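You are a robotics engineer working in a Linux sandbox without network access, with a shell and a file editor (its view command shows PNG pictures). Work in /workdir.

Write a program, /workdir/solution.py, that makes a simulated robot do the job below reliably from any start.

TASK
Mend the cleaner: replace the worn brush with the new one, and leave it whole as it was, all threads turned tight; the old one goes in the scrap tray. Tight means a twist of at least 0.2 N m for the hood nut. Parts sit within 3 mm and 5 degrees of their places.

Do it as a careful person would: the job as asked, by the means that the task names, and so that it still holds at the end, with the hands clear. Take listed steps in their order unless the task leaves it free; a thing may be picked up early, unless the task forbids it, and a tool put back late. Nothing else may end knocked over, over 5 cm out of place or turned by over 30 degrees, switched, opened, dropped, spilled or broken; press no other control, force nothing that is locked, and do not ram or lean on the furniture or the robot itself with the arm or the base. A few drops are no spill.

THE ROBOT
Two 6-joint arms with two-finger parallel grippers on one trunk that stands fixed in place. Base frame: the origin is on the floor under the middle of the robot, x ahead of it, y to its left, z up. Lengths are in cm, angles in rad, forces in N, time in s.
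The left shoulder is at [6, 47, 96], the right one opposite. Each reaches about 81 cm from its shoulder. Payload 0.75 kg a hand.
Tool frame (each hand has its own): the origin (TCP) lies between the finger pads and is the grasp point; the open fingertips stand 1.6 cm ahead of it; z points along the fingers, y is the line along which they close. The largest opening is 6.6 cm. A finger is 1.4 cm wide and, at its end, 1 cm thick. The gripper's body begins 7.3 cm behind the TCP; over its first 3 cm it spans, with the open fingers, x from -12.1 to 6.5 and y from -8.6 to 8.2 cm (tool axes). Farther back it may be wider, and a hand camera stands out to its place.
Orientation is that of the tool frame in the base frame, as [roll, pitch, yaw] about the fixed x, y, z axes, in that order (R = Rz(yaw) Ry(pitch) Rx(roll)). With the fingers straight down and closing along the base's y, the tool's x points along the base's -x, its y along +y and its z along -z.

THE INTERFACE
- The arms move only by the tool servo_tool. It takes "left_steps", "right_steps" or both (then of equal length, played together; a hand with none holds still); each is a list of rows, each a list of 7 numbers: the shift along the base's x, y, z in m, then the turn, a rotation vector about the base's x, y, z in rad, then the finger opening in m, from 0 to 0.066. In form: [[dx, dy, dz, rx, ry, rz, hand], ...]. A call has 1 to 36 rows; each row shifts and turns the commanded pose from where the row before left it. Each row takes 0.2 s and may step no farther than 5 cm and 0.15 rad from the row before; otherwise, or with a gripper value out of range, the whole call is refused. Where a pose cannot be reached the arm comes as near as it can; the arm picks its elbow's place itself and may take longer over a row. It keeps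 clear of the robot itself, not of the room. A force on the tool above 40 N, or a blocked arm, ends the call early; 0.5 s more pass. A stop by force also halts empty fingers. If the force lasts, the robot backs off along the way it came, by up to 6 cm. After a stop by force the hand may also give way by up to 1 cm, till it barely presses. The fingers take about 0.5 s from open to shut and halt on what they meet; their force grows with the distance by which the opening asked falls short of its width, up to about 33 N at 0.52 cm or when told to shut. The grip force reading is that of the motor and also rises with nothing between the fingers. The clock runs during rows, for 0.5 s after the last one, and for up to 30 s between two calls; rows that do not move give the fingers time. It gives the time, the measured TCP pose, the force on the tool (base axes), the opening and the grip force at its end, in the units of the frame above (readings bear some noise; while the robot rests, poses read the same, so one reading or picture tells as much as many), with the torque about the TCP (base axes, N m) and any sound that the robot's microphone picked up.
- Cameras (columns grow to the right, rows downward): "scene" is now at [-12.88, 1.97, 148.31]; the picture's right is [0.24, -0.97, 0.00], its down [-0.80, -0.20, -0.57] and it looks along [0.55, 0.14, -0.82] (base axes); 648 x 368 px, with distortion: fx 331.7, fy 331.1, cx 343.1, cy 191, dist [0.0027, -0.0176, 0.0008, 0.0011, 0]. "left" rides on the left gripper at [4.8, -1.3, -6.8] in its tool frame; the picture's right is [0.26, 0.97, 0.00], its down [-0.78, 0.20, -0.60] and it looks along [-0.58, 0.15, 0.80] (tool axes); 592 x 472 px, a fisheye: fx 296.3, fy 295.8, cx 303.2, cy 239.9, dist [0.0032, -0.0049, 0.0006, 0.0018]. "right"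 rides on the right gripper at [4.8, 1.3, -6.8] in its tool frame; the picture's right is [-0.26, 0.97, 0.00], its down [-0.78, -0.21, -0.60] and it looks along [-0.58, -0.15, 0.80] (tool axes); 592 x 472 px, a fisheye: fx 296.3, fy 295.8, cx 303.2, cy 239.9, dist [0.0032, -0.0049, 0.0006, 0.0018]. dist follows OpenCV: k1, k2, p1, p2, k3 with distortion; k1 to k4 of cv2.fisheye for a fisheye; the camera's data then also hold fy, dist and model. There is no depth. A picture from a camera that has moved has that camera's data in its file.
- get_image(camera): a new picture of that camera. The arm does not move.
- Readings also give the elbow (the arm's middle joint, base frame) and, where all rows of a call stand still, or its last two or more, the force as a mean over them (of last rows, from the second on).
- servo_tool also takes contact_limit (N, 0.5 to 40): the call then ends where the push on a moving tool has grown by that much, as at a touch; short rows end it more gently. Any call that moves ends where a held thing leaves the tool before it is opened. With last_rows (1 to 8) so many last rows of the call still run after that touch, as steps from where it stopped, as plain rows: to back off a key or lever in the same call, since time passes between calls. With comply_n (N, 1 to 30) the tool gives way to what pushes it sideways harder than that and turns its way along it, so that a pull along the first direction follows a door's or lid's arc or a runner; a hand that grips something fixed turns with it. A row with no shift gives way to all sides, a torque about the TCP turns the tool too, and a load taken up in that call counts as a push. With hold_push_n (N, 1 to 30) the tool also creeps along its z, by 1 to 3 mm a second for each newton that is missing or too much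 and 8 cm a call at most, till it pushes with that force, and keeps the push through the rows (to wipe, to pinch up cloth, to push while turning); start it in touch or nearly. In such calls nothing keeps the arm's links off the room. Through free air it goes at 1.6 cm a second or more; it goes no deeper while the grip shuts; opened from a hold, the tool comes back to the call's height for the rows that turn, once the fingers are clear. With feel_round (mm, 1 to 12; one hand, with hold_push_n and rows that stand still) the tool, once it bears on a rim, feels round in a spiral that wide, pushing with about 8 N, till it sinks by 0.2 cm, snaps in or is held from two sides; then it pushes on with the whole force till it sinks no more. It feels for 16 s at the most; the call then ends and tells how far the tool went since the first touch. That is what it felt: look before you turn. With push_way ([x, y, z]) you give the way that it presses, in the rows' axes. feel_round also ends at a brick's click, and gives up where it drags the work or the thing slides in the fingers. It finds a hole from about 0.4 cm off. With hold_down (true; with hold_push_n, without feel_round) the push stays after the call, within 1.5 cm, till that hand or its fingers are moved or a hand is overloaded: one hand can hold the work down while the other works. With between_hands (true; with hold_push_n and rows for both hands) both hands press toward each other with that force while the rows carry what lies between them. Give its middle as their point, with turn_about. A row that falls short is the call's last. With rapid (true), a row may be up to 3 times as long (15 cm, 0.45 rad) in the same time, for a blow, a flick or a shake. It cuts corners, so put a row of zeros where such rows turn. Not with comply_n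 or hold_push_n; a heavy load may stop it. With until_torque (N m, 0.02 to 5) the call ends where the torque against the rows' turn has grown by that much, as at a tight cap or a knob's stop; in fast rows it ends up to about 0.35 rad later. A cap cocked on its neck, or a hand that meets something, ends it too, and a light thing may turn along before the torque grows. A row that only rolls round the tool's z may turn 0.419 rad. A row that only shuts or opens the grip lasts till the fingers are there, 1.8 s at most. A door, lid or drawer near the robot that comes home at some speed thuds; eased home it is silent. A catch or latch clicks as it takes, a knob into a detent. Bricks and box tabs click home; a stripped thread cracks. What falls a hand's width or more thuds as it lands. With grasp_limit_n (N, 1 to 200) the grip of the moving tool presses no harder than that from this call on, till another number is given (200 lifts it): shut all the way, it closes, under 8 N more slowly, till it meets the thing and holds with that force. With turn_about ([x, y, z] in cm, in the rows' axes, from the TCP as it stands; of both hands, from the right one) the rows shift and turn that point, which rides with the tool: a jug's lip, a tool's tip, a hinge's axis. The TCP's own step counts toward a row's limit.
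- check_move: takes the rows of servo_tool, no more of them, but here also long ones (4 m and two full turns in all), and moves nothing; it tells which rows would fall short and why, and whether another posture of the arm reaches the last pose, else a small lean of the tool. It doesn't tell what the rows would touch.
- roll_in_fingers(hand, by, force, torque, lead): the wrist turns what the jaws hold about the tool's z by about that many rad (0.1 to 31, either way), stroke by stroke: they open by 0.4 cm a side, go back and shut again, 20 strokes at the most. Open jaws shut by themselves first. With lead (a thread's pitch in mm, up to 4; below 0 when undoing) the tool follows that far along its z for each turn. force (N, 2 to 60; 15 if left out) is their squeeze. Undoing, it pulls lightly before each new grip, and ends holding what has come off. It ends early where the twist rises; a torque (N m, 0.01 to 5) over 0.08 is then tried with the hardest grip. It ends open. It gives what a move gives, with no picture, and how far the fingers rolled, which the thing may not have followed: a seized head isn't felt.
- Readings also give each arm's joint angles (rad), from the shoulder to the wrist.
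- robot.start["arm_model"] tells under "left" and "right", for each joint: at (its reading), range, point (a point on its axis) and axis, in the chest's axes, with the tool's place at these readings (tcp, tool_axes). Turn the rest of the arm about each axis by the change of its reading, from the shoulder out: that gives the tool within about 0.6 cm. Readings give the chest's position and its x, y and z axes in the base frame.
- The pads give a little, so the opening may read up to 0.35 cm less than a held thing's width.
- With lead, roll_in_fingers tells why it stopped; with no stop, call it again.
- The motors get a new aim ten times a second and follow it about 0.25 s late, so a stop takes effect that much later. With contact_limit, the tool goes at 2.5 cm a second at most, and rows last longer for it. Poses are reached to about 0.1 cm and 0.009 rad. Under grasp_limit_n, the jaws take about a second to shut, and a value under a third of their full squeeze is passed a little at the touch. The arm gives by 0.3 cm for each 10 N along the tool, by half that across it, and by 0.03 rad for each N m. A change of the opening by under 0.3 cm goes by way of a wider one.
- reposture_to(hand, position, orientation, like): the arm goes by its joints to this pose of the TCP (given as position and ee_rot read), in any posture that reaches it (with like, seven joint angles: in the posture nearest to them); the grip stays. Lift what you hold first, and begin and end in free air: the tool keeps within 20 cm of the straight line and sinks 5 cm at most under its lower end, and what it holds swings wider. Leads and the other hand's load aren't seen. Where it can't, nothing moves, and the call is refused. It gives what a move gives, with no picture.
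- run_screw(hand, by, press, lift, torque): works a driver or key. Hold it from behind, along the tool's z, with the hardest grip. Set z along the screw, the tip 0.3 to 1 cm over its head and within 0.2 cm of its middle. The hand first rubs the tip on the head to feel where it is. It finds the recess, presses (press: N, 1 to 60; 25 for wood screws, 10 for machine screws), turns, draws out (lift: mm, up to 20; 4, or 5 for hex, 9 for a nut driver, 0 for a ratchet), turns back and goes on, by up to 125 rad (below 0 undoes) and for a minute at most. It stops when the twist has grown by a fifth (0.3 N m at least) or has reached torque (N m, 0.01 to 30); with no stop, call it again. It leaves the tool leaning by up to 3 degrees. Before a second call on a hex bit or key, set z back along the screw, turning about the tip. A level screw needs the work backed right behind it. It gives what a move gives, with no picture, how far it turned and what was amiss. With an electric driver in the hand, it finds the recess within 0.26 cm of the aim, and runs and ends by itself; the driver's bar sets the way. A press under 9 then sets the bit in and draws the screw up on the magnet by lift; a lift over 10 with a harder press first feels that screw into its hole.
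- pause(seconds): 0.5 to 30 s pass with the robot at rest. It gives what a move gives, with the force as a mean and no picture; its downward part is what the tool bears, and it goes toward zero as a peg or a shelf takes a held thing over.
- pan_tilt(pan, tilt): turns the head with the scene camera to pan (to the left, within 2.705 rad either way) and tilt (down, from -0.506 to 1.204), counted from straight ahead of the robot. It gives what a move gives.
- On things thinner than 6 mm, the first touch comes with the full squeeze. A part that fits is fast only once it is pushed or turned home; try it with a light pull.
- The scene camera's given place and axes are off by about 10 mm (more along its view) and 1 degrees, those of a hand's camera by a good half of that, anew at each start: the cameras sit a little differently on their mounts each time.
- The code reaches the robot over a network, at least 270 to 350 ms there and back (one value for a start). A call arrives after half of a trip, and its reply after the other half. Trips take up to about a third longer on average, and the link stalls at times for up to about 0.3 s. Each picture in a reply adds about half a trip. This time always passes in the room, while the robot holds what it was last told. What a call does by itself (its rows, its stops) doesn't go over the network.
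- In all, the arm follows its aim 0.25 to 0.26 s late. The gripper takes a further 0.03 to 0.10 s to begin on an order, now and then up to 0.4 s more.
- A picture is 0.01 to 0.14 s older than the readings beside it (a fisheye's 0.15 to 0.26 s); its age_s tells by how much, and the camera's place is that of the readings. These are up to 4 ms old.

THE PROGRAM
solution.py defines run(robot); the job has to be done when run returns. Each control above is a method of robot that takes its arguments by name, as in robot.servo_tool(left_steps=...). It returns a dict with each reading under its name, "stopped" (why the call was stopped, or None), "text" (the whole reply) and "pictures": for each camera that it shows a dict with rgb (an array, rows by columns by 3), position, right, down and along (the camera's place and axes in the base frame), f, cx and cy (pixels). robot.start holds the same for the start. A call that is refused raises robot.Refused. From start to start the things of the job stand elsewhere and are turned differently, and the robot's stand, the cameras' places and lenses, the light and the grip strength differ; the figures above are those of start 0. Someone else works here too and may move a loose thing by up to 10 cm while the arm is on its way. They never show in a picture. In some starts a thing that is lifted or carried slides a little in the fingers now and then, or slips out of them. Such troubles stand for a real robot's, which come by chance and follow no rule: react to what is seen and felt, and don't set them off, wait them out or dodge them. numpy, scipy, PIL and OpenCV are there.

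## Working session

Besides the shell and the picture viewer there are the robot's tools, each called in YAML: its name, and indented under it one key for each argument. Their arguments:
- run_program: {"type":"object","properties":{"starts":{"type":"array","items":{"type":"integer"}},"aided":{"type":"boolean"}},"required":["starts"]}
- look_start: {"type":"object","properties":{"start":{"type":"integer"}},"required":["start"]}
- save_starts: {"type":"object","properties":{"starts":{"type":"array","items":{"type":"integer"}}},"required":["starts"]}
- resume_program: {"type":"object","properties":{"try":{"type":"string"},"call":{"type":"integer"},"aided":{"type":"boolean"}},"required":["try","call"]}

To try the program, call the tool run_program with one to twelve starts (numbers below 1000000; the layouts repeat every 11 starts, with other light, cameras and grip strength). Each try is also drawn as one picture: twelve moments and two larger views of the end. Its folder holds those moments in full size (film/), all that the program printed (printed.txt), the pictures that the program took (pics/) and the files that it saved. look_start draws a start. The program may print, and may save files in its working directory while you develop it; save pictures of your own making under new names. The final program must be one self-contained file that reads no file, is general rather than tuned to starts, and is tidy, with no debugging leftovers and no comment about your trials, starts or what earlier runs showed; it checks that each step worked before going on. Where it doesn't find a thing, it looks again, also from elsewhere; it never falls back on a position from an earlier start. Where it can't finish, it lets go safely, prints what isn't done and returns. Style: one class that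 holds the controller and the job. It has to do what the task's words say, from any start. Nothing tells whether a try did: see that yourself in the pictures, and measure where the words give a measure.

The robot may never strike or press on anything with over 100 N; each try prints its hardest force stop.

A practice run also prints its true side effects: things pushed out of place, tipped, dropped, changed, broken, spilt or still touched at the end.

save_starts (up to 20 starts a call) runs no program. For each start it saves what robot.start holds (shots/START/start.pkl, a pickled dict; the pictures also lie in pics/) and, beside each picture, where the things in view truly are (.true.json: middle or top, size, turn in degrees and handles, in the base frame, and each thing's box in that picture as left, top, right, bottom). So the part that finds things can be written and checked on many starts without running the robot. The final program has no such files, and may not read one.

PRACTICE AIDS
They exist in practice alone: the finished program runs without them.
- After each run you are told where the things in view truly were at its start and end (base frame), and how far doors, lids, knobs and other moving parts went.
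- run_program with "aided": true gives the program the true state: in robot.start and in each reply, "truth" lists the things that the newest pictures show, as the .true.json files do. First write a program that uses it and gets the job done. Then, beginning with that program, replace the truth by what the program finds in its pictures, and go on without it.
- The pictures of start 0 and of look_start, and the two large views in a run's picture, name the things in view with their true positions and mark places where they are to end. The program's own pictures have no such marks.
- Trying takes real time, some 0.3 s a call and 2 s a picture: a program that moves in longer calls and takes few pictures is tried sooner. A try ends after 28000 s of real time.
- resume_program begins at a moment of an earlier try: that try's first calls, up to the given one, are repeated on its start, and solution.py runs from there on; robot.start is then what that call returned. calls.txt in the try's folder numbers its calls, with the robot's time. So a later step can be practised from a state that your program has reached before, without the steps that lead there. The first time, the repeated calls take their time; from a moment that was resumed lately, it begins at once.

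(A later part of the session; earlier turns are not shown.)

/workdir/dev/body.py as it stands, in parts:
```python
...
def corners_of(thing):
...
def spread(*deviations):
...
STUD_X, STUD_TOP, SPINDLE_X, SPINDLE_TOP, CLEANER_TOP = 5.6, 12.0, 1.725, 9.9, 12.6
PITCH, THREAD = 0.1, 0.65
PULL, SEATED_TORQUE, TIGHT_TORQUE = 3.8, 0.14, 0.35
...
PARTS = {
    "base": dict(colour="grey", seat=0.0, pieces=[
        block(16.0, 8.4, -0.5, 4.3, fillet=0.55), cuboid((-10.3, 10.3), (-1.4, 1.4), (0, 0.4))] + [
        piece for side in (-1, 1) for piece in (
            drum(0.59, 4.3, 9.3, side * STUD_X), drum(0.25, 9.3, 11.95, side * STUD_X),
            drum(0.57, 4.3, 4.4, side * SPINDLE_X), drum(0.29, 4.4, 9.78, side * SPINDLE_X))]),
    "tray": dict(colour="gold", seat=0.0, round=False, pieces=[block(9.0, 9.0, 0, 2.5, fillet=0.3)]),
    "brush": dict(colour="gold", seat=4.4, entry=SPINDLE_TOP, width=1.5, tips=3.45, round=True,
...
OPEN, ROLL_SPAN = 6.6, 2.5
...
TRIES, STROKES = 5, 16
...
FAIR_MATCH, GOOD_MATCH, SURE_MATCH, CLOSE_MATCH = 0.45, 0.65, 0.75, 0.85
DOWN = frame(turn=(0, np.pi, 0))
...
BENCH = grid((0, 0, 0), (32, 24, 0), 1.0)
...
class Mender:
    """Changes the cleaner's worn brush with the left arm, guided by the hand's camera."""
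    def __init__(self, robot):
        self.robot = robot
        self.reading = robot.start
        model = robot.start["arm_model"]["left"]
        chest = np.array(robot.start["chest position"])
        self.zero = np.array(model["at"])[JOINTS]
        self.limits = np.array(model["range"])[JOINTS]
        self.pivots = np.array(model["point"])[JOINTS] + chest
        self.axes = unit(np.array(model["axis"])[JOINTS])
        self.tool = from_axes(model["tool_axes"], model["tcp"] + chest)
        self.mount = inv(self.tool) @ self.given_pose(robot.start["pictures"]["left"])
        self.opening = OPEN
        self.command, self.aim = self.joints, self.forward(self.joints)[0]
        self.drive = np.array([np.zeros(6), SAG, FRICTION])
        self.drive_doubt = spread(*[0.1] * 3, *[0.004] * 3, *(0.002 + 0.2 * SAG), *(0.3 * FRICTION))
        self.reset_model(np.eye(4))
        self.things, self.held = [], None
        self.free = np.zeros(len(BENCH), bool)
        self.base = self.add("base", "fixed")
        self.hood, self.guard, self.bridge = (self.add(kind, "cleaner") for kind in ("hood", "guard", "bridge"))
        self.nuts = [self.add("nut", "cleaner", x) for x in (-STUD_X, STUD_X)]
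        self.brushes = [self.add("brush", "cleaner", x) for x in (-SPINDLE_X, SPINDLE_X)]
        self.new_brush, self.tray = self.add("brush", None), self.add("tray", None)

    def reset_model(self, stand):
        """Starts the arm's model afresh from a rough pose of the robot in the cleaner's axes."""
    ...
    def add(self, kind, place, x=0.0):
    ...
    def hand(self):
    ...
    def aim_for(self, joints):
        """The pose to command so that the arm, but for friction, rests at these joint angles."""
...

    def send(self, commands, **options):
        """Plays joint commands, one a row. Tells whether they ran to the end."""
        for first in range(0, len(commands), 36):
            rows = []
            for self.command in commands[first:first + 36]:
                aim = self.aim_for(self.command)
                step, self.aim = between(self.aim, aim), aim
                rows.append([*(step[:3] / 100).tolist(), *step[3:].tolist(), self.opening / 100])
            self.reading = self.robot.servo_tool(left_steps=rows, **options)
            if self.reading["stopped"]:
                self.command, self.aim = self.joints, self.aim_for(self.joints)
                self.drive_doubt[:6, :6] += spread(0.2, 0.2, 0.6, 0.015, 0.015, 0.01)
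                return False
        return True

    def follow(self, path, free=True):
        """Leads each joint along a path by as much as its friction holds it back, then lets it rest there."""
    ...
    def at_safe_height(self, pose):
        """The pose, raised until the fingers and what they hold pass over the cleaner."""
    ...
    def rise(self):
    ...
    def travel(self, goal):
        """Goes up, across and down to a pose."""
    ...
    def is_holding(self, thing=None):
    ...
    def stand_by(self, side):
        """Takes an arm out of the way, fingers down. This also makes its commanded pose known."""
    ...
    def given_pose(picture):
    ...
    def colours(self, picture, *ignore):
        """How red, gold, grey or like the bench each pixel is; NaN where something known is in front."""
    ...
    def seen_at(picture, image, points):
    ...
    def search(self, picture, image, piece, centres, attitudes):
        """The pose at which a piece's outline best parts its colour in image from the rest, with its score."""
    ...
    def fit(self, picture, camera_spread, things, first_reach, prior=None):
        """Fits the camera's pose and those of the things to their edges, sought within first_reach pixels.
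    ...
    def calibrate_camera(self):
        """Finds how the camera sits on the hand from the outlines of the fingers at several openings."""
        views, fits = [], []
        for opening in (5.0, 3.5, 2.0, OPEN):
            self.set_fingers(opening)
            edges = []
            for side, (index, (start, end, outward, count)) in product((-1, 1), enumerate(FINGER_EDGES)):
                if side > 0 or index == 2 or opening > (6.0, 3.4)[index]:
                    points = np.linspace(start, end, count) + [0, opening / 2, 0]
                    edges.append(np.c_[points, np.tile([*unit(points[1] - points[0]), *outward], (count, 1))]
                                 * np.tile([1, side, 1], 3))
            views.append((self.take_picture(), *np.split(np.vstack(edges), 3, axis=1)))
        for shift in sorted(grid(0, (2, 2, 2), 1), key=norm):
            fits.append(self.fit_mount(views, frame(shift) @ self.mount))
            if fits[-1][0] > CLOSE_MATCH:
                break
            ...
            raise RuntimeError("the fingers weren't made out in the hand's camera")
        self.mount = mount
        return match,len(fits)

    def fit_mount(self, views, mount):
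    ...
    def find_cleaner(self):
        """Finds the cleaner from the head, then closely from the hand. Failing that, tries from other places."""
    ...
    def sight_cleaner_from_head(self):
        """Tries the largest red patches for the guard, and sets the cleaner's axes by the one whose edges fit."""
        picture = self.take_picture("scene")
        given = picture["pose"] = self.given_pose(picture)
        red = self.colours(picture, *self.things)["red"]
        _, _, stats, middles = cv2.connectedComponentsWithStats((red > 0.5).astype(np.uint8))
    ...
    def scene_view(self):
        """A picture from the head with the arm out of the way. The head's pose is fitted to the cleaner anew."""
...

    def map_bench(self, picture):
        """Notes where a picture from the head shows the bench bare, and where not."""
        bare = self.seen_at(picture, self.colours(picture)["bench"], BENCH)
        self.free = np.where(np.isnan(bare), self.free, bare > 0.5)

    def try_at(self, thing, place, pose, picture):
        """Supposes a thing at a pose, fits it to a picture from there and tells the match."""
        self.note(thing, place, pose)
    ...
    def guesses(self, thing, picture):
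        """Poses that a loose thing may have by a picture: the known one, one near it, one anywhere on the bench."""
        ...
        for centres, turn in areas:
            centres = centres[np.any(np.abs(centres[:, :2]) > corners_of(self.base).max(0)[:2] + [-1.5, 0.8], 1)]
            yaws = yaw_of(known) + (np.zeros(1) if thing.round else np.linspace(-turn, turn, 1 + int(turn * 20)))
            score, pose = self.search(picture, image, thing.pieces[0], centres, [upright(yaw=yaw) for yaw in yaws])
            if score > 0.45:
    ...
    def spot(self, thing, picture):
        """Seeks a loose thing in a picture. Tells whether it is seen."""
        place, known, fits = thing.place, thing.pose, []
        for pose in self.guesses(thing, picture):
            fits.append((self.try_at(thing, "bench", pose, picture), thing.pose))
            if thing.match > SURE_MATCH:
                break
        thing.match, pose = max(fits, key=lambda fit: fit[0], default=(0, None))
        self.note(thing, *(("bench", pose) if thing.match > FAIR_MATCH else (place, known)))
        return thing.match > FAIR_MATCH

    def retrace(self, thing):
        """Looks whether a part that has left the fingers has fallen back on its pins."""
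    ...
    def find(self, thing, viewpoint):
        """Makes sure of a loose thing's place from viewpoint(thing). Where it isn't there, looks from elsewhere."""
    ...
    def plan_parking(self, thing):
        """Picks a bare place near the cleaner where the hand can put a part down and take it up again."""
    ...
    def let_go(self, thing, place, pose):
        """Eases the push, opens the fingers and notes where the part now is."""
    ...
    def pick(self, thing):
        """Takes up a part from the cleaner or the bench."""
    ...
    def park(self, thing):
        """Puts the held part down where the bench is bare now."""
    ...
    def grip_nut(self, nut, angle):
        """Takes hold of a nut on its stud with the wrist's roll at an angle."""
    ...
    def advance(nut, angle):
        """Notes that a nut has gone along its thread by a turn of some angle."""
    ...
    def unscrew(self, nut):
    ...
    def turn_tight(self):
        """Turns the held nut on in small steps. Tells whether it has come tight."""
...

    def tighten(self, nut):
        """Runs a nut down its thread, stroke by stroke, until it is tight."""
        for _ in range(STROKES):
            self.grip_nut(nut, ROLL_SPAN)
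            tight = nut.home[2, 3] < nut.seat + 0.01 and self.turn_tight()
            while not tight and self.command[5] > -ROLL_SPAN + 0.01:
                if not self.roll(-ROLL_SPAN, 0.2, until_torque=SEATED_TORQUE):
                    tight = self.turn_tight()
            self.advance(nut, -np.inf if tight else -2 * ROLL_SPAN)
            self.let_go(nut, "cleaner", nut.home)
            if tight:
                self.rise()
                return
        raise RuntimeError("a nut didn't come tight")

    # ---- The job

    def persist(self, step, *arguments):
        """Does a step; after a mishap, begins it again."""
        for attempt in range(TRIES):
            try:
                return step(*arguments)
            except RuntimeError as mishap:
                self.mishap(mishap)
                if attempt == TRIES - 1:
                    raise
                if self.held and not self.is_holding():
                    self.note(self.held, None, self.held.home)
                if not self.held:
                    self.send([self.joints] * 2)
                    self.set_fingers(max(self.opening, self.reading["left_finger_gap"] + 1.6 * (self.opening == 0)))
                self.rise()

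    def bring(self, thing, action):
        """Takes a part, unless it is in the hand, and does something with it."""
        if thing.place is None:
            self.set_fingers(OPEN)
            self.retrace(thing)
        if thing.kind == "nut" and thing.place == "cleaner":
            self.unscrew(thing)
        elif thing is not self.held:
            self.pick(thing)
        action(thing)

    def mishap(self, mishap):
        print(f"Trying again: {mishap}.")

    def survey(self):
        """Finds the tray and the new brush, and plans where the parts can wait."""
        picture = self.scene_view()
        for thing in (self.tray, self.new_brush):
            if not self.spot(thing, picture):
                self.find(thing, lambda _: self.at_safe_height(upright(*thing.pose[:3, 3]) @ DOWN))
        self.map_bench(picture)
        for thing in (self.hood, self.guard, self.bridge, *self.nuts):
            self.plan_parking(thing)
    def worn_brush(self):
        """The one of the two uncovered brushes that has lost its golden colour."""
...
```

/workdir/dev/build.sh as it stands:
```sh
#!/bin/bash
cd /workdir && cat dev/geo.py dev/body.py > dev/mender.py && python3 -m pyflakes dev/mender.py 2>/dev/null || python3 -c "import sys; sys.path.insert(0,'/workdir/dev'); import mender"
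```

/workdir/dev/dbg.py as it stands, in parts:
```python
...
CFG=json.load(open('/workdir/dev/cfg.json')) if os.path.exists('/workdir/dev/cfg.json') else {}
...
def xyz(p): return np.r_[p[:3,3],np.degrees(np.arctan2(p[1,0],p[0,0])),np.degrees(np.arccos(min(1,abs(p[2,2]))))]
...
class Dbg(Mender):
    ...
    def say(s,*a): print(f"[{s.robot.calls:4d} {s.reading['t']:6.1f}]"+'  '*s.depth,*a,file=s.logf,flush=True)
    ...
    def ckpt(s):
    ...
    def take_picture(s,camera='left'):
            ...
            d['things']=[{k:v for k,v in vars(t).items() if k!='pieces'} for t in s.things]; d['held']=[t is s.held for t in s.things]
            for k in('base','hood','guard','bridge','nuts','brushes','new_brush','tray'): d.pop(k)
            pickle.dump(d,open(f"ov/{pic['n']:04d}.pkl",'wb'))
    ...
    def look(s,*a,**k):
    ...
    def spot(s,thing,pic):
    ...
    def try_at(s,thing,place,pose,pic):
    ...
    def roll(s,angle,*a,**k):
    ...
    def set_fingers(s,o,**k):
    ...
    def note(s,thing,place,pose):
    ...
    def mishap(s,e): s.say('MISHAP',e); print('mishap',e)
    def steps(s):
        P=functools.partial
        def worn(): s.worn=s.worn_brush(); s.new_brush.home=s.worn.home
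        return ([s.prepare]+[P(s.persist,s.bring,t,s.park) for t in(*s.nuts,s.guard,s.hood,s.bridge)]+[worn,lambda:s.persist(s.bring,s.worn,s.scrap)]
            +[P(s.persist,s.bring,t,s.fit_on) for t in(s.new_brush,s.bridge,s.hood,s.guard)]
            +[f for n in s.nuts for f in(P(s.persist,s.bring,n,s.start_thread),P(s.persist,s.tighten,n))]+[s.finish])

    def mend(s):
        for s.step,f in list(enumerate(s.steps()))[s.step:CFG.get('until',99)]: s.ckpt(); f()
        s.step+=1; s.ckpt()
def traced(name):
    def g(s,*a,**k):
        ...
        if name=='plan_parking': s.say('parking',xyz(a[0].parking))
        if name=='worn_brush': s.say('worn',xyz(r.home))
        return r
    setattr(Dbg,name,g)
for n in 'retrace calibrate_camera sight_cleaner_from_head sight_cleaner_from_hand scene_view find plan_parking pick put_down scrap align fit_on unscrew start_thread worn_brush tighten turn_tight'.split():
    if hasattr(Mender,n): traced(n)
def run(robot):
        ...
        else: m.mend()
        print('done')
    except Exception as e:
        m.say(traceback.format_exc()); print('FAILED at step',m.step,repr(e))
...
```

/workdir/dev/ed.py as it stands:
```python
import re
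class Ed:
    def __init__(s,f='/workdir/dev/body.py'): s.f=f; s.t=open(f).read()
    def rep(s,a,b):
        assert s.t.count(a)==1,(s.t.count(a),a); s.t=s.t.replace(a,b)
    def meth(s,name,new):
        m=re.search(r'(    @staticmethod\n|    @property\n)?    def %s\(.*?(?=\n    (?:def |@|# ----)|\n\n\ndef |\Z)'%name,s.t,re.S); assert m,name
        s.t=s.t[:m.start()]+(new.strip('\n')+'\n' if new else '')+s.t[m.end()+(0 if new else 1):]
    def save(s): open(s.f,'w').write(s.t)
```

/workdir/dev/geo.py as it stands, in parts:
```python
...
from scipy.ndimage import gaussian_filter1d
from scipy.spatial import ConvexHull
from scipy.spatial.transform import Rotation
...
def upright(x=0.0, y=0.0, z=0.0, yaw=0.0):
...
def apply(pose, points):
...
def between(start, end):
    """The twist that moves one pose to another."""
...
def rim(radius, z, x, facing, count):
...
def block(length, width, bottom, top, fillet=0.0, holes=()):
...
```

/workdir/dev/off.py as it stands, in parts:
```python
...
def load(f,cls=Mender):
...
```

```bash
cd /workdir; cat > dev/drops.py <<'EOF'
import sys,re
for r in sys.argv[1:]:
    L=open(r+'/log.txt').read().split('\n')
    for i,l in enumerate(L):
        m=re.search(r'MISHAP the (.*) left the fingers',l)
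        if not m: continue
        k=m.group(1); d=[x for x in L[max(0,i-4):i] if 'DROP' in x]; step=[x for x in L[:i] if '== step' in x][-1].split()[-1]
        nm={'nut':'hood nut','hood':'brush hood','guard':'splash guard','bridge':'bearing bridge','brush':'new brush'}.get(k,k)
        tr=[];end='FAIL'; mis=[]
        for x in L[i+1:]:
            if 'TRUE '+nm in x and len(tr)<1 and not any('fingers 0' in y for y in mis): tr.append(x.split(nm)[1])
            if 'fingers 0' in x: mis.append(x)
            if 'MISHAP' in x: end+='|'+x.split('MISHAP')[1][5:25]
            if '== step' in x: end=end.replace('FAIL','ok'); break
        print(r[-12:],l[1:5],'step',step,k,re.sub(' +',' ',d[0].split('after')[1]) if d else 'NATURAL','->',*tr,end[:50])
EOF
python3 dev/drops.py runs/026_*
```

```text
026_start112   91 step 1 nut  15.4 at [ 5.46 6.78 15.92 -144.39 1.88] ->  [(5.52, -0.0, 11.9, 0.0, 0), (4.88, 13.36, 0.8, -9.0, 180)] ok
026_start112  210 step 3 guard  9.5 at [-2.59 0.62 15.6 -0.04 2.2 ] -> ok
026_start112  268 step 5 bridge  15.3 at [ 8.22 3.66 15.3 -0.06 1.5 ] -> FAIL|hand has no room at |hand has no room at |han
026_start113  169 step 2 nut  10.1 at [ -1.49 0.64 15.55 -92.9 2.34] -> FAIL|nut has moved|nut has moved|nut has moved|nut
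026_start114  209 step 4 hood  11.9 at [ 0.52 -0.11 15.91 0.07 5.4 ] ->  [(-0.0, -0.14, 7.4, 0.0, 1)] ok
026_start114  265 step 7 worn brush NATURAL ->  [(-1.7, -0.0, 6.7, 0.0, 1)] ok|worn brush left the 
026_start114  283 step 7 worn brush  7.1 at [-1.67 -0.03 12.56 -0.17 1.66] ->  [(-1.7, -0.0, 6.7, -1.0, 1)] ok
026_start114  342 step 9 bridge  23.7 at [-8.45 8.36 14.68 -0.09 1.04] -> FAIL|bridge has moved|bridge has moved|bridge wasn
026_start115  194 step 3 guard  12.7 at [ 5.24 2.8 15.28 -0.02 3.09] -> FAIL|hand has no room at |hand has no room at |han
026_start116   91 step 1 nut  14.6 at [ -9.79 10.67 15.59 -117.1 1.49] ->  [(5.59, -0.07, 11.9, 0.0, 0), (-9.19, 8.91, 0.7, 85.0, 0)] ok
026_start117   96 step 1 nut  20.1 at [ -15.39 10.76 15.6 -123.08 1.61] -> FAIL|hand has no room at |hand has no room at |han
026_start118   89 step 1 nut  1.9 at [ -5.58 -0.44 14.77 -74.43 1.46] -> FAIL|hand has no room at |hand has no room at |han
026_start119   92 step 1 nut  11.9 at [ 2.33 2.84 15.3 -131.66 1.6 ] -> FAIL|hand has no room at |hand has no room at |han
026_start120  103 step 1 nut  21.1 at [ -3.76 14.89 15.39 -135.33 0.92] ->  [(5.66, -0.0, 11.9, 0.0, 0), (-3.82, 13.29, 0.8, -65.0, 1)] ok
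026_start120  200 step 2 nut  3.8 at [ 6.75 -0.28 15.27 -73.37 9.52] -> FAIL|hand has no room at |hand has no room at |han
026_start121   93 step 1 nut  18.2 at [ -10.64 14.02 15.31 -129.27 1.07] ->  [(5.52, -0.0, 11.9, 0.0, 0), (-9.9, 12.73, 0.7, 71.0, 0)] ok
026_start121  197 step 2 nut  28.7 at [ -14.9 13.81 15.39 -144.04 1.08] ->  [(-9.9, 11.03, 0.7, 115.0, 180), (-20.22, 17.54, 0.7, 89.0, 0)] ok
026_start121  271 step 5 bridge  4.9 at [ 0.08 -0.1 15.13 -0.16 0.86] ->  [(0.0, -0.0, 9.7, 0.0, 1)] ok
026_start121  352 step 9 bridge  12.2 at [-16.89 -6.03 12.69 0.13 2.18] ->  [(-16.97, -5.66, 0.4, 0.0, 0)] ok
026_start121  397 step 10 hood  14.1 at [-0.03 10.54 14.92 0.64 1.05] ->  [(-0.14, 10.89, 3.1, 1.0, 0)] ok
026_start121  452 step 11 guard  26.4 at [ 7.43 2.17 15.13 0.01 0.83] -> FAIL|hand has no room at |hand has no room at |han
026_start123   94 step 1 nut  20.8 at [ 8.7 11.12 15.61 -139.65 1.29] ->  [(5.52, -0.0, 11.9, 0.0, 0), (7.42, 8.7, 0.8, 56.0, 0)] ok
026_start123  223 step 3 guard  33.1 at [-16.85 11.35 7.02 -0.16 0.91] ->  [(-16.9, 11.1, 0.4, 0.0, 0)] ok
026_start123  269 step 4 hood  15.7 at [ 0.32 3.08 16.17 0.07 3.8 ] ->  [(-80.75, 61.66, -71.0, -32.0, 180)] FAIL|hand has no room at |hand has no room at |han
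```

```bash
cd /workdir/dev; python3 - <<'EOF'
from ed import Ed
e=Ed()
e.rep("        self.mount = mount\n        return match,len(fits)\n","        self.mount = mount\n")
e.rep("block(9.0, 9.0, 0, 2.5, fillet=0.3)","block(9.0, 9.0, 0, 2.3, fillet=0.3)")
e.meth('send','''
    def send(self, commands, **options):
        """Plays joint commands, one a row. Tells whether they ran to the end."""
        for first in range(0, len(commands), 36):
            batch = commands[first:first + 36]
            aims = [self.aim, *map(self.aim_for, batch)]
            rows = [[*(step[:3] / 100).tolist(), *step[3:].tolist(), self.opening / 100]
                    for step in map(between, aims, aims[1:])]
            self.reading = self.robot.servo_tool(left_steps=rows, **options)
            self.command, self.aim = batch[-1], aims[-1]
            if self.reading["stopped"]:
                self.command, self.aim = self.joints, self.aim_for(self.joints)
                self.drive_doubt[:6, :6] += spread(0.2, 0.2, 0.6, 0.015, 0.015, 0.01)
                return False
        return True
''')
e.rep('''        picture = self.take_picture("scene")
        given = picture["pose"] = self.given_pose(picture)
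''','''        self.reset_model(np.eye(4))
        picture = self.take_picture("scene")
        given = picture["pose"]
''')
e.rep('''        self.free = np.zeros(len(BENCH), bool)
''','''        self.free, self.foreign = np.zeros(len(BENCH), bool), np.zeros(len(BENCH), bool)
''')
e.rep('''        self.new_brush, self.tray = self.add("brush", None), self.add("tray", None)
''','''        self.new_brush, self.tray, self.worn_brush = self.add("brush", None), self.add("tray", None), None
''')
e.meth('map_bench','''
    def map_bench(self, picture):
        """Notes where a picture from the head shows the bench bare. Returns where it shows something unknown."""
        bare = self.seen_at(picture, self.colours(picture)["bench"], BENCH)
        self.free = np.where(np.isnan(bare), self.free, bare > 0.5)
        return np.isfinite(bare) & ~self.free
''')
e.rep('''            centres = centres[np.any(np.abs(centres[:, :2]) > corners_of(self.base).max(0)[:2] + [-1.5, 0.8], 1)]
''','''            centres = centres[np.any(np.abs(centres[:, :2]) > corners_of(self.base).max(0)[:2] + [-1.5, 0.8], 1)
                              & ~self.foreign[KDTree(BENCH).query(centres)[1]]]
''')
e.rep('''        place, known, fits = thing.place, thing.pose, []
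        for pose in self.guesses(thing, picture):
            fits.append((self.try_at(thing, "bench", pose, picture), thing.pose))
            if thing.match > SURE_MATCH:
                break
        thing.match, pose = max(fits, key=lambda fit: fit[0], default=(0, None))
''','''        place, known, fits = thing.place, thing.pose, []
        for pose in self.guesses(thing, picture):
            match = self.try_at(thing, "bench", pose, picture)
            nearby = place == "bench" and norm(between(known, thing.pose)[:3]) < 2
            fits.append((match + 0.2 * (nearby and match > FAIR_MATCH), match, thing.pose))
            if match > SURE_MATCH:
                break
        _, thing.match, pose = max(fits, key=lambda fit: fit[0], default=(0, 0, None))
''')
e.rep('"""Seeks a loose thing in a picture. Tells whether it is seen."""','"""Seeks a loose thing in a picture, in doubt where it was last. Tells whether it is seen."""')
e.meth('tighten','''
    def tighten(self, nut):
        """Runs a nut down its thread, stroke by stroke. Tells whether it has come tight, and not short of its seat."""
        for _ in range(STROKES):
            self.grip_nut(nut, ROLL_SPAN)
            tight = nut.home[2, 3] < nut.seat + 0.01 and self.turn_tight()
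            while not tight and self.command[5] > -ROLL_SPAN + 0.01:
                if not self.roll(-ROLL_SPAN, 0.2, until_torque=SEATED_TORQUE):
                    tight = self.turn_tight()
            seated = tight and nut.home[2, 3] < nut.seat + 3 * PITCH
            self.advance(nut, -np.inf if seated else -2 * ROLL_SPAN)
            self.let_go(nut, "cleaner", nut.home)
            if tight:
                self.rise()
                return seated
        return False

    def screw_on(self, nut):
        """Starts a nut and tightens it. One that jams or only spins is taken off and started again."""
        self.bring(nut, self.start_thread)
        if not self.persist(self.tighten, nut):
            raise RuntimeError("a nut didn't come tight on its seat")
''')
i=e.t.index('    # ---- The job')
e.t=e.t[:i]+'''    # ---- The job

    def persist(self, step, *arguments):
        """Does a step; after a mishap, begins it again."""
        for attempt in range(TRIES):
            try:
                if attempt:
                    self.recover()
                return step(*arguments)
            except (RuntimeError, self.robot.Refused) as mishap:
                if attempt == TRIES - 1:
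                    raise RuntimeError(mishap) from mishap
                self.mishap(mishap)

    def mishap(self, mishap):
        print(f"Trying again: {mishap}.")

    def recover(self):
        """Frees the hand after a mishap, and takes it up with what it still holds."""
        if self.held and not self.is_holding():
            self.note(self.held, None, self.held.home)
        if not self.held:
            self.send([self.joints] * 2)
            self.set_fingers(self.opening or self.reading["left_finger_gap"] + 1.6)
        self.rise()

    def bring(self, thing, action):
        """Takes a part, unless it is in the hand, and does something with it."""
        if thing.place is None:
            self.set_fingers(OPEN)
            self.retrace(thing)
        if thing.kind == "nut" and thing.place == "cleaner":
            self.unscrew(thing)
        elif thing is not self.held:
            self.pick(thing)
        action(thing)

    def prepare(self):
        """Finds the cleaner, the tray and the new brush, and plans where the parts can wait."""
        for side in ("right", "left"):
            self.stand_by(side)
        self.calibrate_camera()
        self.find_cleaner()
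        picture = self.scene_view()
        for thing in (self.tray, self.new_brush):
            if not self.spot(thing, picture):
                self.find(thing, lambda _: self.at_safe_height(upright(*thing.pose[:3, 3]) @ DOWN))
        self.foreign = self.map_bench(picture)
        for thing in (self.hood, self.guard, self.bridge, *self.nuts):
            self.plan_parking(thing)

    def tell_worn_brush(self):
        """Finds the one of the two uncovered brushes that has lost its golden colour."""
        for x, y, yaw in ((0, 6, -1.6), (0, -1, 1.6), (3, 4, -0.8)):
            self.travel(upright(x, y, CLEANER_TOP + 5, yaw) @ DOWN)
            picture = self.look()
            gold = self.colours(picture, self.base, *self.brushes)["gold"]
            ring = rim(1.1, 2.97, 0, 1, 36)[:, :3]
            shares = [np.nanmean([0, *self.seen_at(picture, gold, apply(brush.home, ring))]) for brush in self.brushes]
            if max(shares) > 0.4 and min(shares) < 0.5 * max(shares):
                self.worn_brush = self.brushes[np.argmin(shares)]
                vars(self.worn_brush).update(PARTS["worn brush"], kind="worn brush")
                self.new_brush.home = self.worn_brush.home
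                return
        raise RuntimeError("the worn brush couldn't be told from the good one")

    def inspect(self):
        """Looks over the finished cleaner, from the head and, in doubt, from the hand."""
        if self.scene_view()["match"] < GOOD_MATCH:
            self.travel(upright(-3, -1, CLEANER_TOP + 6, 1.2) @ DOWN)
            if self.look()["match"] < GOOD_MATCH:
                raise RuntimeError("the cleaner doesn't look whole")

    def withdraw(self):
        """Puts down what the hand still holds, and takes the arm away."""
        if self.held:
            self.park(self.held)
        self.stand_by("left")

    def steps(self):
        covers = (self.guard, self.hood, self.bridge)
        return [("find the cleaner, the new brush and the tray", self.prepare),
                *((f"take off the {part.kind}", self.bring, part, self.park) for part in (*self.nuts, *covers)),
                ("tell the worn brush from the good one", self.tell_worn_brush),
                ("put the worn brush in the tray", lambda: self.bring(self.worn_brush, self.scrap)),
                *((f"fit the {part.kind}", self.bring, part, self.fit_on) for part in (self.new_brush, *covers[::-1])),
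                *(("screw a nut on tight", self.screw_on, nut) for nut in self.nuts),
                ("check the cleaner", self.inspect)]

    def mend(self):
        """Does the job. Where a step fails for good, leaves things safe and tells what isn't done."""
        steps = self.steps()
        try:
            while steps:
                self.persist(*steps[0][1:])
                steps.pop(0)
            print("The cleaner is mended.")
        except RuntimeError as mishap:
            print(f"Stopped: {mishap}. Not done: {'; '.join(step[0] for step in steps)}.")
        try:
            self.persist(self.recover)
            self.persist(self.withdraw)
        except RuntimeError as mishap:
            print(f"The hand isn't clear: {mishap}.")


def run(robot):
    Mender(robot).mend()
'''
e.save()
g=Ed('/workdir/dev/geo.py'); g.rep("import ConvexHull","import ConvexHull, KDTree"); g.save()
d=Ed('/workdir/dev/dbg.py')
i=d.t.index("    def steps(s):"); j=d.t.index("def traced")
d.t=d.t[:i]+'''    def steps(s):
        def wrap(i,f):
            def g(*a):
                if s.began!=i: s.began=s.step=i; s.ckpt()
                return f(*a)
            return g
        s.began=-1
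        return [(d,wrap(i,f),*a) for i,(d,f,*a) in enumerate(super().steps())][s.step:CFG.get('until',99)]
    def withdraw(s):
        s.say('== withdraw'); super().withdraw()
'''+d.t[j:]
d.rep("if name=='worn_brush': s.say('worn',xyz(r.home))","if name=='tell_worn_brush': s.say('worn',xyz(s.worn_brush.home))")
d.rep("start_thread worn_brush","start_thread tell_worn_brush")
d.rep("'new_brush','tray')","'new_brush','tray','worn_brush')")
d.rep("        print('done')\n","")
d.save()
EOF
./build.sh; python3 - <<'EOF'
import sys; sys.path.insert(0,'/workdir/dev')
from off import *
import glob
f=sorted(glob.glob('/workdir/runs/026_start116/ov/*.pkl'))
for x in f:
    m,p=load(x)
    if p['model']!='fisheye' and m.free.any(): print(x); break
fr=m.free.reshape(49,65)
for r in fr[::-1]: print(''.join('.' if c else '#' for c in r))
EOF
```

```text
/workdir/runs/026_start116/ov/0089.pkl
#################################################################
#################################################################
#################################################################
#################################################################
#################################################################
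##############...................................................
#############....................................................
############.....................................................
###########......................................................
##########.......................................................
#########........................................................
########.......................................................##
#######...######.##...........................................###
######....###########.........................................###
######....###########..........................#..............###
######....###########.........................#####...........###
######....###########.........................######..........###
######...############.........................########........###
######....###########..........................#######........###
######....###########.............................#...........###
######...############...##################....................##.
######....###########...####################..................###
######....###########...#####################.................###
######................#######################.................###
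######................#########################...............##.
######................###########################.............##.
######................#############################...........##.
######..................###########################...........##.
######..................###########################...........##.
######...................###########################..........##.
######....................###########################.........##.
######.........................######################.........##.
######..........................####################..........##.
######........................................................##.
######........................................................##.
######........................................................##.
######......................................#######..........###.
######................................##############..........##.
######..........................#####################.........##.
######.....................###########################...........
######...............##################################..........
######.........#########################################.........
######...################################################........
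######..##################################################.......
######..###################################################......
######..####################################################.....
######...####################################################....
######...#####################################################...
######...######################################################..
```

```bash
cd /workdir; echo '{"truth":1}' > dev/cfg.json
cat solution.py; python3 -c "
import sys; sys.path.insert(0,'dev'); import dbg"
```

```text
import sys
sys.path.insert(0, '/workdir/dev')
from dbg import run
```

run_program:
  starts: [122,124,125,126,127,128,129,130,131,132,134,135]
  aided: true

```text
start 122: the program ran to its end; ended at 722 s after 284 calls; force stops 0; side effects: none; picture: runs/027_start122/film.png
truly, at the start (base frame, cm): new brush middle [42.3, 15.6, 76.3], turned 53.0 degrees; brush hood middle [52.0, 11.7, 81.3], turned -135.0 degrees; splash guard middle [52.0, 11.7, 84.8], turned -135.0 degrees; hood nut middle [55.9, 15.6, 85.9], turned -135.0 degrees; hood nut middle [48.0, 7.7, 85.9], turned -135.0 degrees; scrap top [34.3, 3.9, 74.4], turned -135.0 degrees; scrap tray middle [34.3, 3.9, 75.2], turned -135.0 degrees
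truly, at the end (base frame, cm): fitted brush middle [53.2, 12.9, 80.7], turned -135.0 degrees; new brush middle [42.3, 15.6, 76.3], turned 53.0 degrees; bearing bridge middle [52.0, 11.7, 83.7], turned -135.0 degrees; brush hood middle [51.9, 12.1, 82.4], turned -130.0 degrees; splash guard middle [33.7, 16.1, 74.4], turned -135.0 degrees; hood nut middle [58.3, 29.2, 74.7], turned -69.0 degrees; hood nut middle [55.0, 25.8, 74.7], turned -49.0 degrees; scrap top [34.3, 3.9, 74.4], turned -135.0 degrees; scrap tray middle [34.3, 3.9, 75.2], turned -135.0 degrees
mishap the hood left the fingers
mishap the hood wasn't found
mishap the hood wasn't found
mishap the hand has no room at the hood
Stopped: the hand has no room at the hood. Not done: take off the hood; take off the bridge; tell the worn brush from the good one; put the worn brush in the tray; fit the brush; fit the bridge; fit the hood; fit the guard; screw a nut on tight; screw a nut on tight; check the cleaner.
calls 284 t 722.1 real 1003 cpu 142

start 124: the program ran to its end; ended at 1453 s after 674 calls; force stops 0; side effects: none; picture: runs/027_start124/film.png
truly, at the start (base frame, cm): new brush middle [48.3, 27.8, 76.3], turned -99.0 degrees; brush hood middle [52.0, 18.7, 81.3], turned -135.0 degrees; splash guard middle [52.0, 18.7, 84.8], turned -135.0 degrees; hood nut middle [55.9, 22.7, 85.9], turned -135.0 degrees; hood nut middle [48.0, 14.8, 85.9], turned -135.0 degrees; scrap top [41.5, 9.4, 74.8], turned 154.0 degrees; scrap tray middle [41.5, 9.3, 75.6], turned 154.0 degrees; leaflet middle [71.0, -2.0, 87.3], turned -118.0 degrees
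truly, at the end (base frame, cm): bearing bridge middle [52.0, 18.7, 83.7], turned -135.0 degrees; brush hood middle [52.1, 18.7, 81.3], turned -135.0 degrees; splash guard middle [52.0, 18.7, 84.8], turned -135.0 degrees; hood nut middle [55.9, 22.7, 85.9], turned -57.0 degrees; hood nut middle [48.0, 14.8, 85.9], turned -37.0 degrees; worn brush middle [41.7, 9.2, 77.1], turned -130.0 degrees; scrap top [41.5, 9.4, 74.8], turned 154.0 degrees
mishap the hood left the fingers
mishap stopped in row 7 (left hand): the arm was blocked (hand on something outside); the commanded pose is now the measured one
The cleaner is mended.
calls 674 t 1452.8 real 1848 cpu 70

start 125: the program ran to its end; ended at 650 s after 308 calls; force stops 0; side effects: none; picture: runs/027_start125/film.png
truly, at the start (base frame, cm): new brush middle [41.1, 14.0, 76.3], turned 1.0 degrees; brush hood middle [52.0, 11.7, 81.3], turned -135.0 degrees; splash guard middle [52.0, 11.7, 84.8], turned -135.0 degrees; hood nut middle [55.9, 15.6, 85.9], turned -135.0 degrees; hood nut middle [48.0, 7.7, 85.9], turned -135.0 degrees; scrap top [34.3, 3.9, 74.4], turned -135.0 degrees; scrap tray middle [34.3, 3.9, 75.2], turned -135.0 degrees
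truly, at the end (base frame, cm): fitted brush middle [53.2, 12.9, 80.7], turned -135.0 degrees; new brush middle [50.8, 10.4, 80.7], turned -26.0 degrees; bearing bridge middle [29.0, 8.3, 74.4], turned -137.0 degrees; brush hood middle [45.1, 25.7, 77.0], turned -134.0 degrees; splash guard middle [57.1, 27.8, 74.4], turned -135.0 degrees; hood nut middle [56.8, 36.1, 74.7], turned -65.0 degrees; worn brush middle [34.4, 3.5, 76.7], turned -134.0 degrees; scrap top [34.3, 3.9, 74.4], turned -135.0 degrees; scrap tray middle [34.3, 3.9, 75.2], turned -135.0 degrees
mishap the bridge has moved
mishap the hand has no room at the bridge
mishap the hand has no room at the bridge
mishap the hand has no room at the bridge
Stopped: the hand has no room at the bridge. Not done: fit the bridge; fit the hood; fit the guard; screw a nut on tight; screw a nut on tight; check the cleaner.
calls 308 t 650.1 real 850 cpu 38

start 126: the program ran to its end; ended at 1230 s after 565 calls; force stops 0; side effects: none; picture: runs/027_start126/film.png
truly, at the start (base frame, cm): new brush middle [54.9, 27.6, 76.3], turned 62.0 degrees; brush hood middle [52.0, 11.7, 81.3], turned -135.0 degrees; splash guard middle [52.0, 11.7, 84.8], turned -135.0 degrees; hood nut middle [55.9, 15.6, 85.9], turned -135.0 degrees; hood nut middle [48.0, 7.7, 85.9], turned -135.0 degrees; scrap top [34.3, 3.9, 74.4], turned -135.0 degrees; scrap tray middle [34.3, 3.9, 75.2], turned -135.0 degrees
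truly, at the end (base frame, cm): bearing bridge middle [52.1, 11.7, 83.7], turned -135.0 degrees; brush hood middle [52.0, 11.6, 81.3], turned -135.0 degrees; splash guard middle [52.0, 11.6, 84.8], turned -135.0 degrees; hood nut middle [55.9, 15.6, 85.9], turned 9.0 degrees; hood nut middle [48.0, 7.7, 85.9], turned -49.0 degrees; worn brush middle [34.8, 3.8, 76.7], turned -158.0 degrees; scrap top [34.3, 3.9, 74.4], turned -135.0 degrees; scrap tray middle [34.3, 3.9, 75.2], turned -135.0 degrees
The cleaner is mended.
calls 565 t 1230.3 real 1637 cpu 84

start 127: the program ran to its end; ended at 1260 s after 563 calls; force stops 0; side effects: none; picture: runs/027_start127/film.png
truly, at the start (base frame, cm): new brush middle [53.6, 38.5, 76.3], turned 60.0 degrees; brush hood middle [48.4, 22.3, 81.3], turned -135.0 degrees; splash guard middle [48.4, 22.3, 84.8], turned -135.0 degrees; hood nut middle [52.4, 26.2, 85.9], turned -135.0 degrees; hood nut middle [44.5, 18.3, 85.9], turned -135.0 degrees; scrap top [30.8, 14.5, 74.4], turned -135.0 degrees; scrap tray middle [30.8, 14.5, 75.2], turned -135.0 degrees; leaflet middle [64.3, 4.1, 87.3], turned -125.0 degrees
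truly, at the end (base frame, cm): bearing bridge middle [48.5, 22.3, 83.7], turned -135.0 degrees; brush hood middle [48.6, 22.3, 81.3], turned -135.0 degrees; splash guard middle [48.6, 22.3, 84.8], turned -135.0 degrees; hood nut middle [52.4, 26.2, 85.9], turned -47.0 degrees; hood nut middle [44.5, 18.3, 85.9], turned -34.0 degrees; worn brush middle [31.0, 14.5, 76.7], turned -135.0 degrees; scrap top [30.8, 14.5, 74.4], turned -135.0 degrees
The cleaner is mended.
calls 563 t 1260.1 real 1672 cpu 72

start 128: the program ran to its end; ended at 1236 s after 567 calls; force stops 0; side effects: none; picture: runs/027_start128/film.png
truly, at the start (base frame, cm): new brush middle [50.6, 28.8, 76.3], turned 52.0 degrees; brush hood middle [55.5, 15.2, 81.3], turned -135.0 degrees; splash guard middle [55.5, 15.2, 84.8], turned -135.0 degrees; hood nut middle [59.5, 19.2, 85.9], turned -135.0 degrees; hood nut middle [51.5, 11.2, 85.9], turned -135.0 degrees; scrap top [42.2, 9.4, 74.6], turned -134.0 degrees; scrap tray middle [42.2, 9.4, 75.5], turned -134.0 degrees
truly, at the end (base frame, cm): bearing bridge middle [55.5, 15.2, 83.7], turned -135.0 degrees; brush hood middle [55.6, 15.2, 81.3], turned -135.0 degrees; splash guard middle [55.6, 15.2, 84.8], turned -135.0 degrees; hood nut middle [59.5, 19.2, 85.9], turned -134.0 degrees; hood nut middle [51.5, 11.2, 85.9], turned 8.0 degrees; worn brush middle [43.2, 9.2, 76.9], turned -133.0 degrees; scrap top [42.2, 9.4, 74.6], turned -134.0 degrees
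The cleaner is mended.
calls 567 t 1235.6 real 1601 cpu 57

start 129: the program ran to its end; ended at 591 s after 275 calls; force stops 0; side effects: bu worn was dropped, not set down; picture: runs/027_start129/film.png
truly, at the start (base frame, cm): new brush middle [38.0, 9.6, 76.3], turned -131.0 degrees; brush hood middle [52.0, 11.7, 81.3], turned -135.0 degrees; splash guard middle [52.0, 11.7, 84.8], turned -135.0 degrees; hood nut middle [55.9, 15.6, 85.9], turned -135.0 degrees; hood nut middle [48.0, 7.7, 85.9], turned -135.0 degrees; scrap top [52.9, -0.5, 74.4], turned 110.0 degrees; scrap tray middle [52.9, -0.5, 75.2], turned 110.0 degrees; leaflet middle [71.1, -11.2, 87.3], turned -131.0 degrees
truly, at the end (base frame, cm): fitted brush middle [53.2, 12.9, 80.7], turned -135.0 degrees; new brush middle [38.0, 9.6, 76.3], turned -131.0 degrees; bearing bridge middle [58.1, 32.7, 74.4], turned -135.0 degrees; brush hood middle [44.0, 22.0, 77.0], turned -149.0 degrees; splash guard middle [31.0, 11.3, 74.4], turned -135.0 degrees; hood nut middle [58.6, 26.3, 74.7], turned -65.0 degrees; hood nut middle [49.9, 32.0, 74.7], turned -76.0 degrees; worn brush middle [46.0, 15.4, 75.3], turned -115.0 degrees; scrap top [52.9, -0.5, 74.4], turned 110.0 degrees
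mishap the guard left the fingers
mishap the worn brush left the fingers
mishap the hand has no room at the worn brush
mishap the hand has no room at the worn brush
mishap the hand has no room at the worn brush
Stopped: the hand has no room at the worn brush. Not done: put the worn brush in the tray; fit the brush; fit the bridge; fit the hood; fit the guard; screw a nut on tight; screw a nut on tight; check the cleaner.
calls 275 t 591.0 real 771 cpu 40

start 130: the program ran to its end; ended at 1185 s after 559 calls; force stops 0; side effects: none; picture: runs/027_start130/film.png
truly, at the start (base frame, cm): new brush middle [59.3, 38.0, 76.3], turned -85.0 degrees; brush hood middle [52.0, 18.7, 81.3], turned -135.0 degrees; splash guard middle [52.0, 18.7, 84.8], turned -135.0 degrees; hood nut middle [55.9, 22.7, 85.9], turned -135.0 degrees; hood nut middle [48.0, 14.8, 85.9], turned -135.0 degrees; scrap top [34.3, 11.0, 74.4], turned -135.0 degrees; scrap tray middle [34.3, 11.0, 75.2], turned -135.0 degrees; leaflet middle [74.4, 0.0, 87.3], turned -143.0 degrees
truly, at the end (base frame, cm): bearing bridge middle [52.0, 18.7, 83.7], turned -135.0 degrees; brush hood middle [52.1, 18.7, 81.3], turned -135.0 degrees; splash guard middle [52.0, 18.6, 84.8], turned -135.0 degrees; hood nut middle [55.9, 22.7, 85.9], turned -36.0 degrees; hood nut middle [48.0, 14.8, 85.9], turned -25.0 degrees; worn brush middle [34.4, 11.0, 76.7], turned -134.0 degrees; scrap top [34.3, 10.9, 74.4], turned -135.0 degrees
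The cleaner is mended.
calls 559 t 1185.0 real 1584 cpu 58

start 131: the program ran to its end; ended at 1330 s after 606 calls; force stops 0; side effects: none; picture: runs/027_start131/film.png
truly, at the start (base frame, cm): new brush middle [56.3, 38.2, 76.3], turned 62.0 degrees; brush hood middle [55.5, 15.2, 81.3], turned -135.0 degrees; splash guard middle [55.5, 15.2, 84.8], turned -135.0 degrees; hood nut middle [59.5, 19.2, 85.9], turned -135.0 degrees; hood nut middle [51.5, 11.2, 85.9], turned -135.0 degrees; scrap top [44.3, 6.0, 74.6], turned -162.0 degrees; scrap tray middle [44.3, 6.0, 75.5], turned -162.0 degrees; leaflet middle [74.1, -4.8, 87.3], turned -144.0 degrees
truly, at the end (base frame, cm): bearing bridge middle [55.6, 15.2, 83.7], turned -135.0 degrees; brush hood middle [55.6, 15.2, 81.3], turned -135.0 degrees; splash guard middle [55.5, 15.3, 84.8], turned -135.0 degrees; hood nut middle [59.5, 19.2, 85.9], turned 42.0 degrees; hood nut middle [51.5, 11.2, 85.9], turned -45.0 degrees; worn brush middle [44.5, 5.7, 76.9], turned -151.0 degrees; scrap top [44.4, 6.0, 74.6], turned -162.0 degrees
mishap the brush has moved
The cleaner is mended.
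calls 606 t 1329.4 real 1689 cpu 74

start 132: the program ran to its end; ended at 1381 s after 627 calls; force stops 2, the hardest at 58 N; side effects: none; picture: runs/027_start132/film.png
truly, at the start (base frame, cm): new brush middle [52.4, 38.8, 76.3], turned 24.0 degrees; brush hood middle [52.0, 18.7, 81.3], turned -135.0 degrees; splash guard middle [52.0, 18.7, 84.8], turned -135.0 degrees; hood nut middle [55.9, 22.7, 85.9], turned -135.0 degrees; hood nut middle [48.0, 14.8, 85.9], turned -135.0 degrees; scrap top [34.3, 11.0, 74.4], turned -135.0 degrees; scrap tray middle [34.3, 11.0, 75.2], turned -135.0 degrees; leaflet middle [69.9, 2.6, 87.3], turned -142.0 degrees
truly, at the end (base frame, cm): bearing bridge middle [52.0, 18.7, 83.7], turned -135.0 degrees; brush hood middle [52.1, 18.7, 81.3], turned -135.0 degrees; splash guard middle [52.0, 18.9, 84.8], turned -135.0 degrees; hood nut middle [55.9, 22.7, 85.9], turned -43.0 degrees; hood nut middle [48.0, 14.8, 85.9], turned -33.0 degrees; worn brush middle [34.3, 10.5, 76.7], turned -136.0 degrees; scrap top [34.3, 10.9, 74.4], turned -135.0 degrees
mishap the hood left the fingers
mishap stopped in row 6 (left hand): the force on the tool passed its limit at 40 N (the readings are from after the stop); the commanded pose is now the measured one
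The cleaner is mended.
calls 627 t 1381.0 real 1789 cpu 70

start 134: the program ran to its end; ended at 1189 s after 562 calls; force stops 1, the hardest at 40 N; side effects: none; picture: runs/027_start134/film.png
truly, at the start (base frame, cm): new brush middle [65.5, 11.0, 76.3], turned -133.0 degrees; brush hood middle [52.0, 11.7, 81.3], turned -135.0 degrees; splash guard middle [52.0, 11.7, 84.8], turned -135.0 degrees; hood nut middle [55.9, 15.6, 85.9], turned -135.0 degrees; hood nut middle [48.0, 7.7, 85.9], turned -135.0 degrees; scrap top [42.9, -0.5, 74.6], turned 5.0 degrees; scrap tray middle [42.9, -0.5, 75.5], turned 5.0 degrees
truly, at the end (base frame, cm): bearing bridge middle [52.1, 11.7, 83.7], turned -135.0 degrees; brush hood middle [52.1, 11.7, 81.3], turned -135.0 degrees; splash guard middle [52.0, 11.6, 84.8], turned -135.0 degrees; hood nut middle [55.9, 15.6, 85.9], turned -17.0 degrees; hood nut middle [48.0, 7.7, 85.9], turned -40.0 degrees; worn brush middle [43.1, -0.4, 76.9], turned -84.0 degrees; scrap top [42.9, -0.5, 74.6], turned 5.0 degrees; scrap tray middle [42.9, -0.5, 75.5], turned 5.0 degrees
mishap stopped in row 6 (left hand): the force on the tool passed its limit at 40 N (the readings are from after the stop); the commanded pose is now the measured one
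The cleaner is mended.
calls 562 t 1189.0 real 1569 cpu 64

start 135: the program ran to its end; ended at 1152 s after 545 calls; force stops 0; side effects: none; picture: runs/027_start135/film.png
truly, at the start (base frame, cm): new brush middle [48.3, 27.8, 76.3], turned -99.0 degrees; brush hood middle [52.0, 18.7, 81.3], turned -135.0 degrees; splash guard middle [52.0, 18.7, 84.8], turned -135.0 degrees; hood nut middle [55.9, 22.7, 85.9], turned -135.0 degrees; hood nut middle [48.0, 14.8, 85.9], turned -135.0 degrees; scrap top [41.5, 9.4, 74.8], turned 154.0 degrees; scrap tray middle [41.5, 9.3, 75.6], turned 154.0 degrees
truly, at the end (base frame, cm): bearing bridge middle [52.1, 18.7, 83.7], turned -135.0 degrees; brush hood middle [52.1, 18.7, 81.3], turned -135.0 degrees; splash guard middle [52.0, 18.6, 84.8], turned -135.0 degrees; hood nut middle [55.9, 22.7, 85.9], turned -119.0 degrees; hood nut middle [48.0, 14.8, 85.9], turned -34.0 degrees; worn brush middle [41.8, 9.2, 77.1], turned -130.0 degrees; scrap top [41.5, 9.4, 74.8], turned 154.0 degrees
The cleaner is mended.
calls 545 t 1151.9 real 1559 cpu 73
```

```bash
cd /workdir; python3 dev/drops.py runs/027_*; for r in runs/027_*; do echo "== $r"; grep -B1 -A1 "left the tool" $r/log.txt | sed 's/dq \[[^]]*\]//; s/  */ /g; s/\[ /[/g' | cut -c1-150; done
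```

```text
027_start122  221 step 4 hood NATURAL -> FAIL|hood wasn't found|hood wasn't found|hand has 
027_start124  329 step 10 hood NATURAL ->  [(-8.06, 10.89, 3.1, 1.0, 0)] ok
027_start129  183 step 3 guard NATURAL -> ok
027_start129  251 step 7 worn brush NATURAL -> FAIL|hand has no room at |hand has no room at |han
027_start132  319 step 10 hood NATURAL ->  [(-0.07, 9.83, 3.1, 1.0, 0)] ok
== runs/027_start122
[220 482.2] fingers 0 {} 5.18 33.0 [0.37 0.06 9.81 -179.51 0.37]
[221 482.2] !! servo_tool stopped in row 12 (left hand): the held thing left the tool; the commanded pose is now the measured one []
[221 485.3] push 9 [0.37 0.04 20.12 -179.49 3.83] err [0.03 -0.03 -0.05] F [8.1 -6.5 2.8] gap 0.0
== runs/027_start124
[328 695.6] fingers 0 {} 5.16 32.8 [-7.78 10.79 5.8 -179.09 0.25]
[329 695.6] !! servo_tool stopped in row 11 (left hand): the held thing left the tool; the commanded pose is now the measured one []
[329 698.5] push 12 [-7.78 10.79 20.4 -179.09 0.25] err [-0.02 -0.01 -4.54] F [1.4 -0.4 3.2] gap 0.0
--
[642 1394.3] fingers 0 {} 2.4 32.3 [5.61 0.06 13.29 -107.27 0.72]
[643 1394.3] !! servo_tool stopped in row 10 (left hand): the held thing left the tool; the commanded pose is now the measured one []
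[643 1394.3] TRUE hood nut [(5.59, 0.07, 11.9, 80.0, 0), (-5.59, 0.07, 11.9, 98.0, 0)]
== runs/027_start125
== runs/027_start126
== runs/027_start127
== runs/027_start128
== runs/027_start129
[182 394.1] fingers 0 {} 3.11 33.0 [0.36 0.02 12.13 -179.8 0.06]
[183 394.1] !! servo_tool stopped in row 9 (left hand): the held thing left the tool; the commanded pose is now the measured one []
[183 396.7] push 5 [0.35 0.04 16.32 -179.8 0.9 ] err [-0.14 0.19 -0.77] F [9. -7.4 -0.4] gap 0.0
--
[251 540.1] MISHAP the worn brush left the fingers
[252 540.1] !! servo_tool stopped in row 1 (left hand): the held thing left the tool; the commanded pose is now the measured one []
[253 542.5] fingers 1.6 {} 1.6 0.1 [-1.4 0.23 19.54 179.92 2.42]
== runs/027_start130
== runs/027_start131
== runs/027_start132
[318 692.5] fingers 0 {} 5.15 33.4 [0.36 10.82 5.58 -179.33 0.22]
[319 692.5] !! servo_tool stopped in row 12 (left hand): the held thing left the tool; the commanded pose is now the measured one []
[319 695.6] push 12 [0.36 10.82 20.19 -179.33 0.22] err [-0.08 -0.1 -2.98] F [0.5 -0.6 4.3] gap 0.01
== runs/027_start134
== runs/027_start135
```

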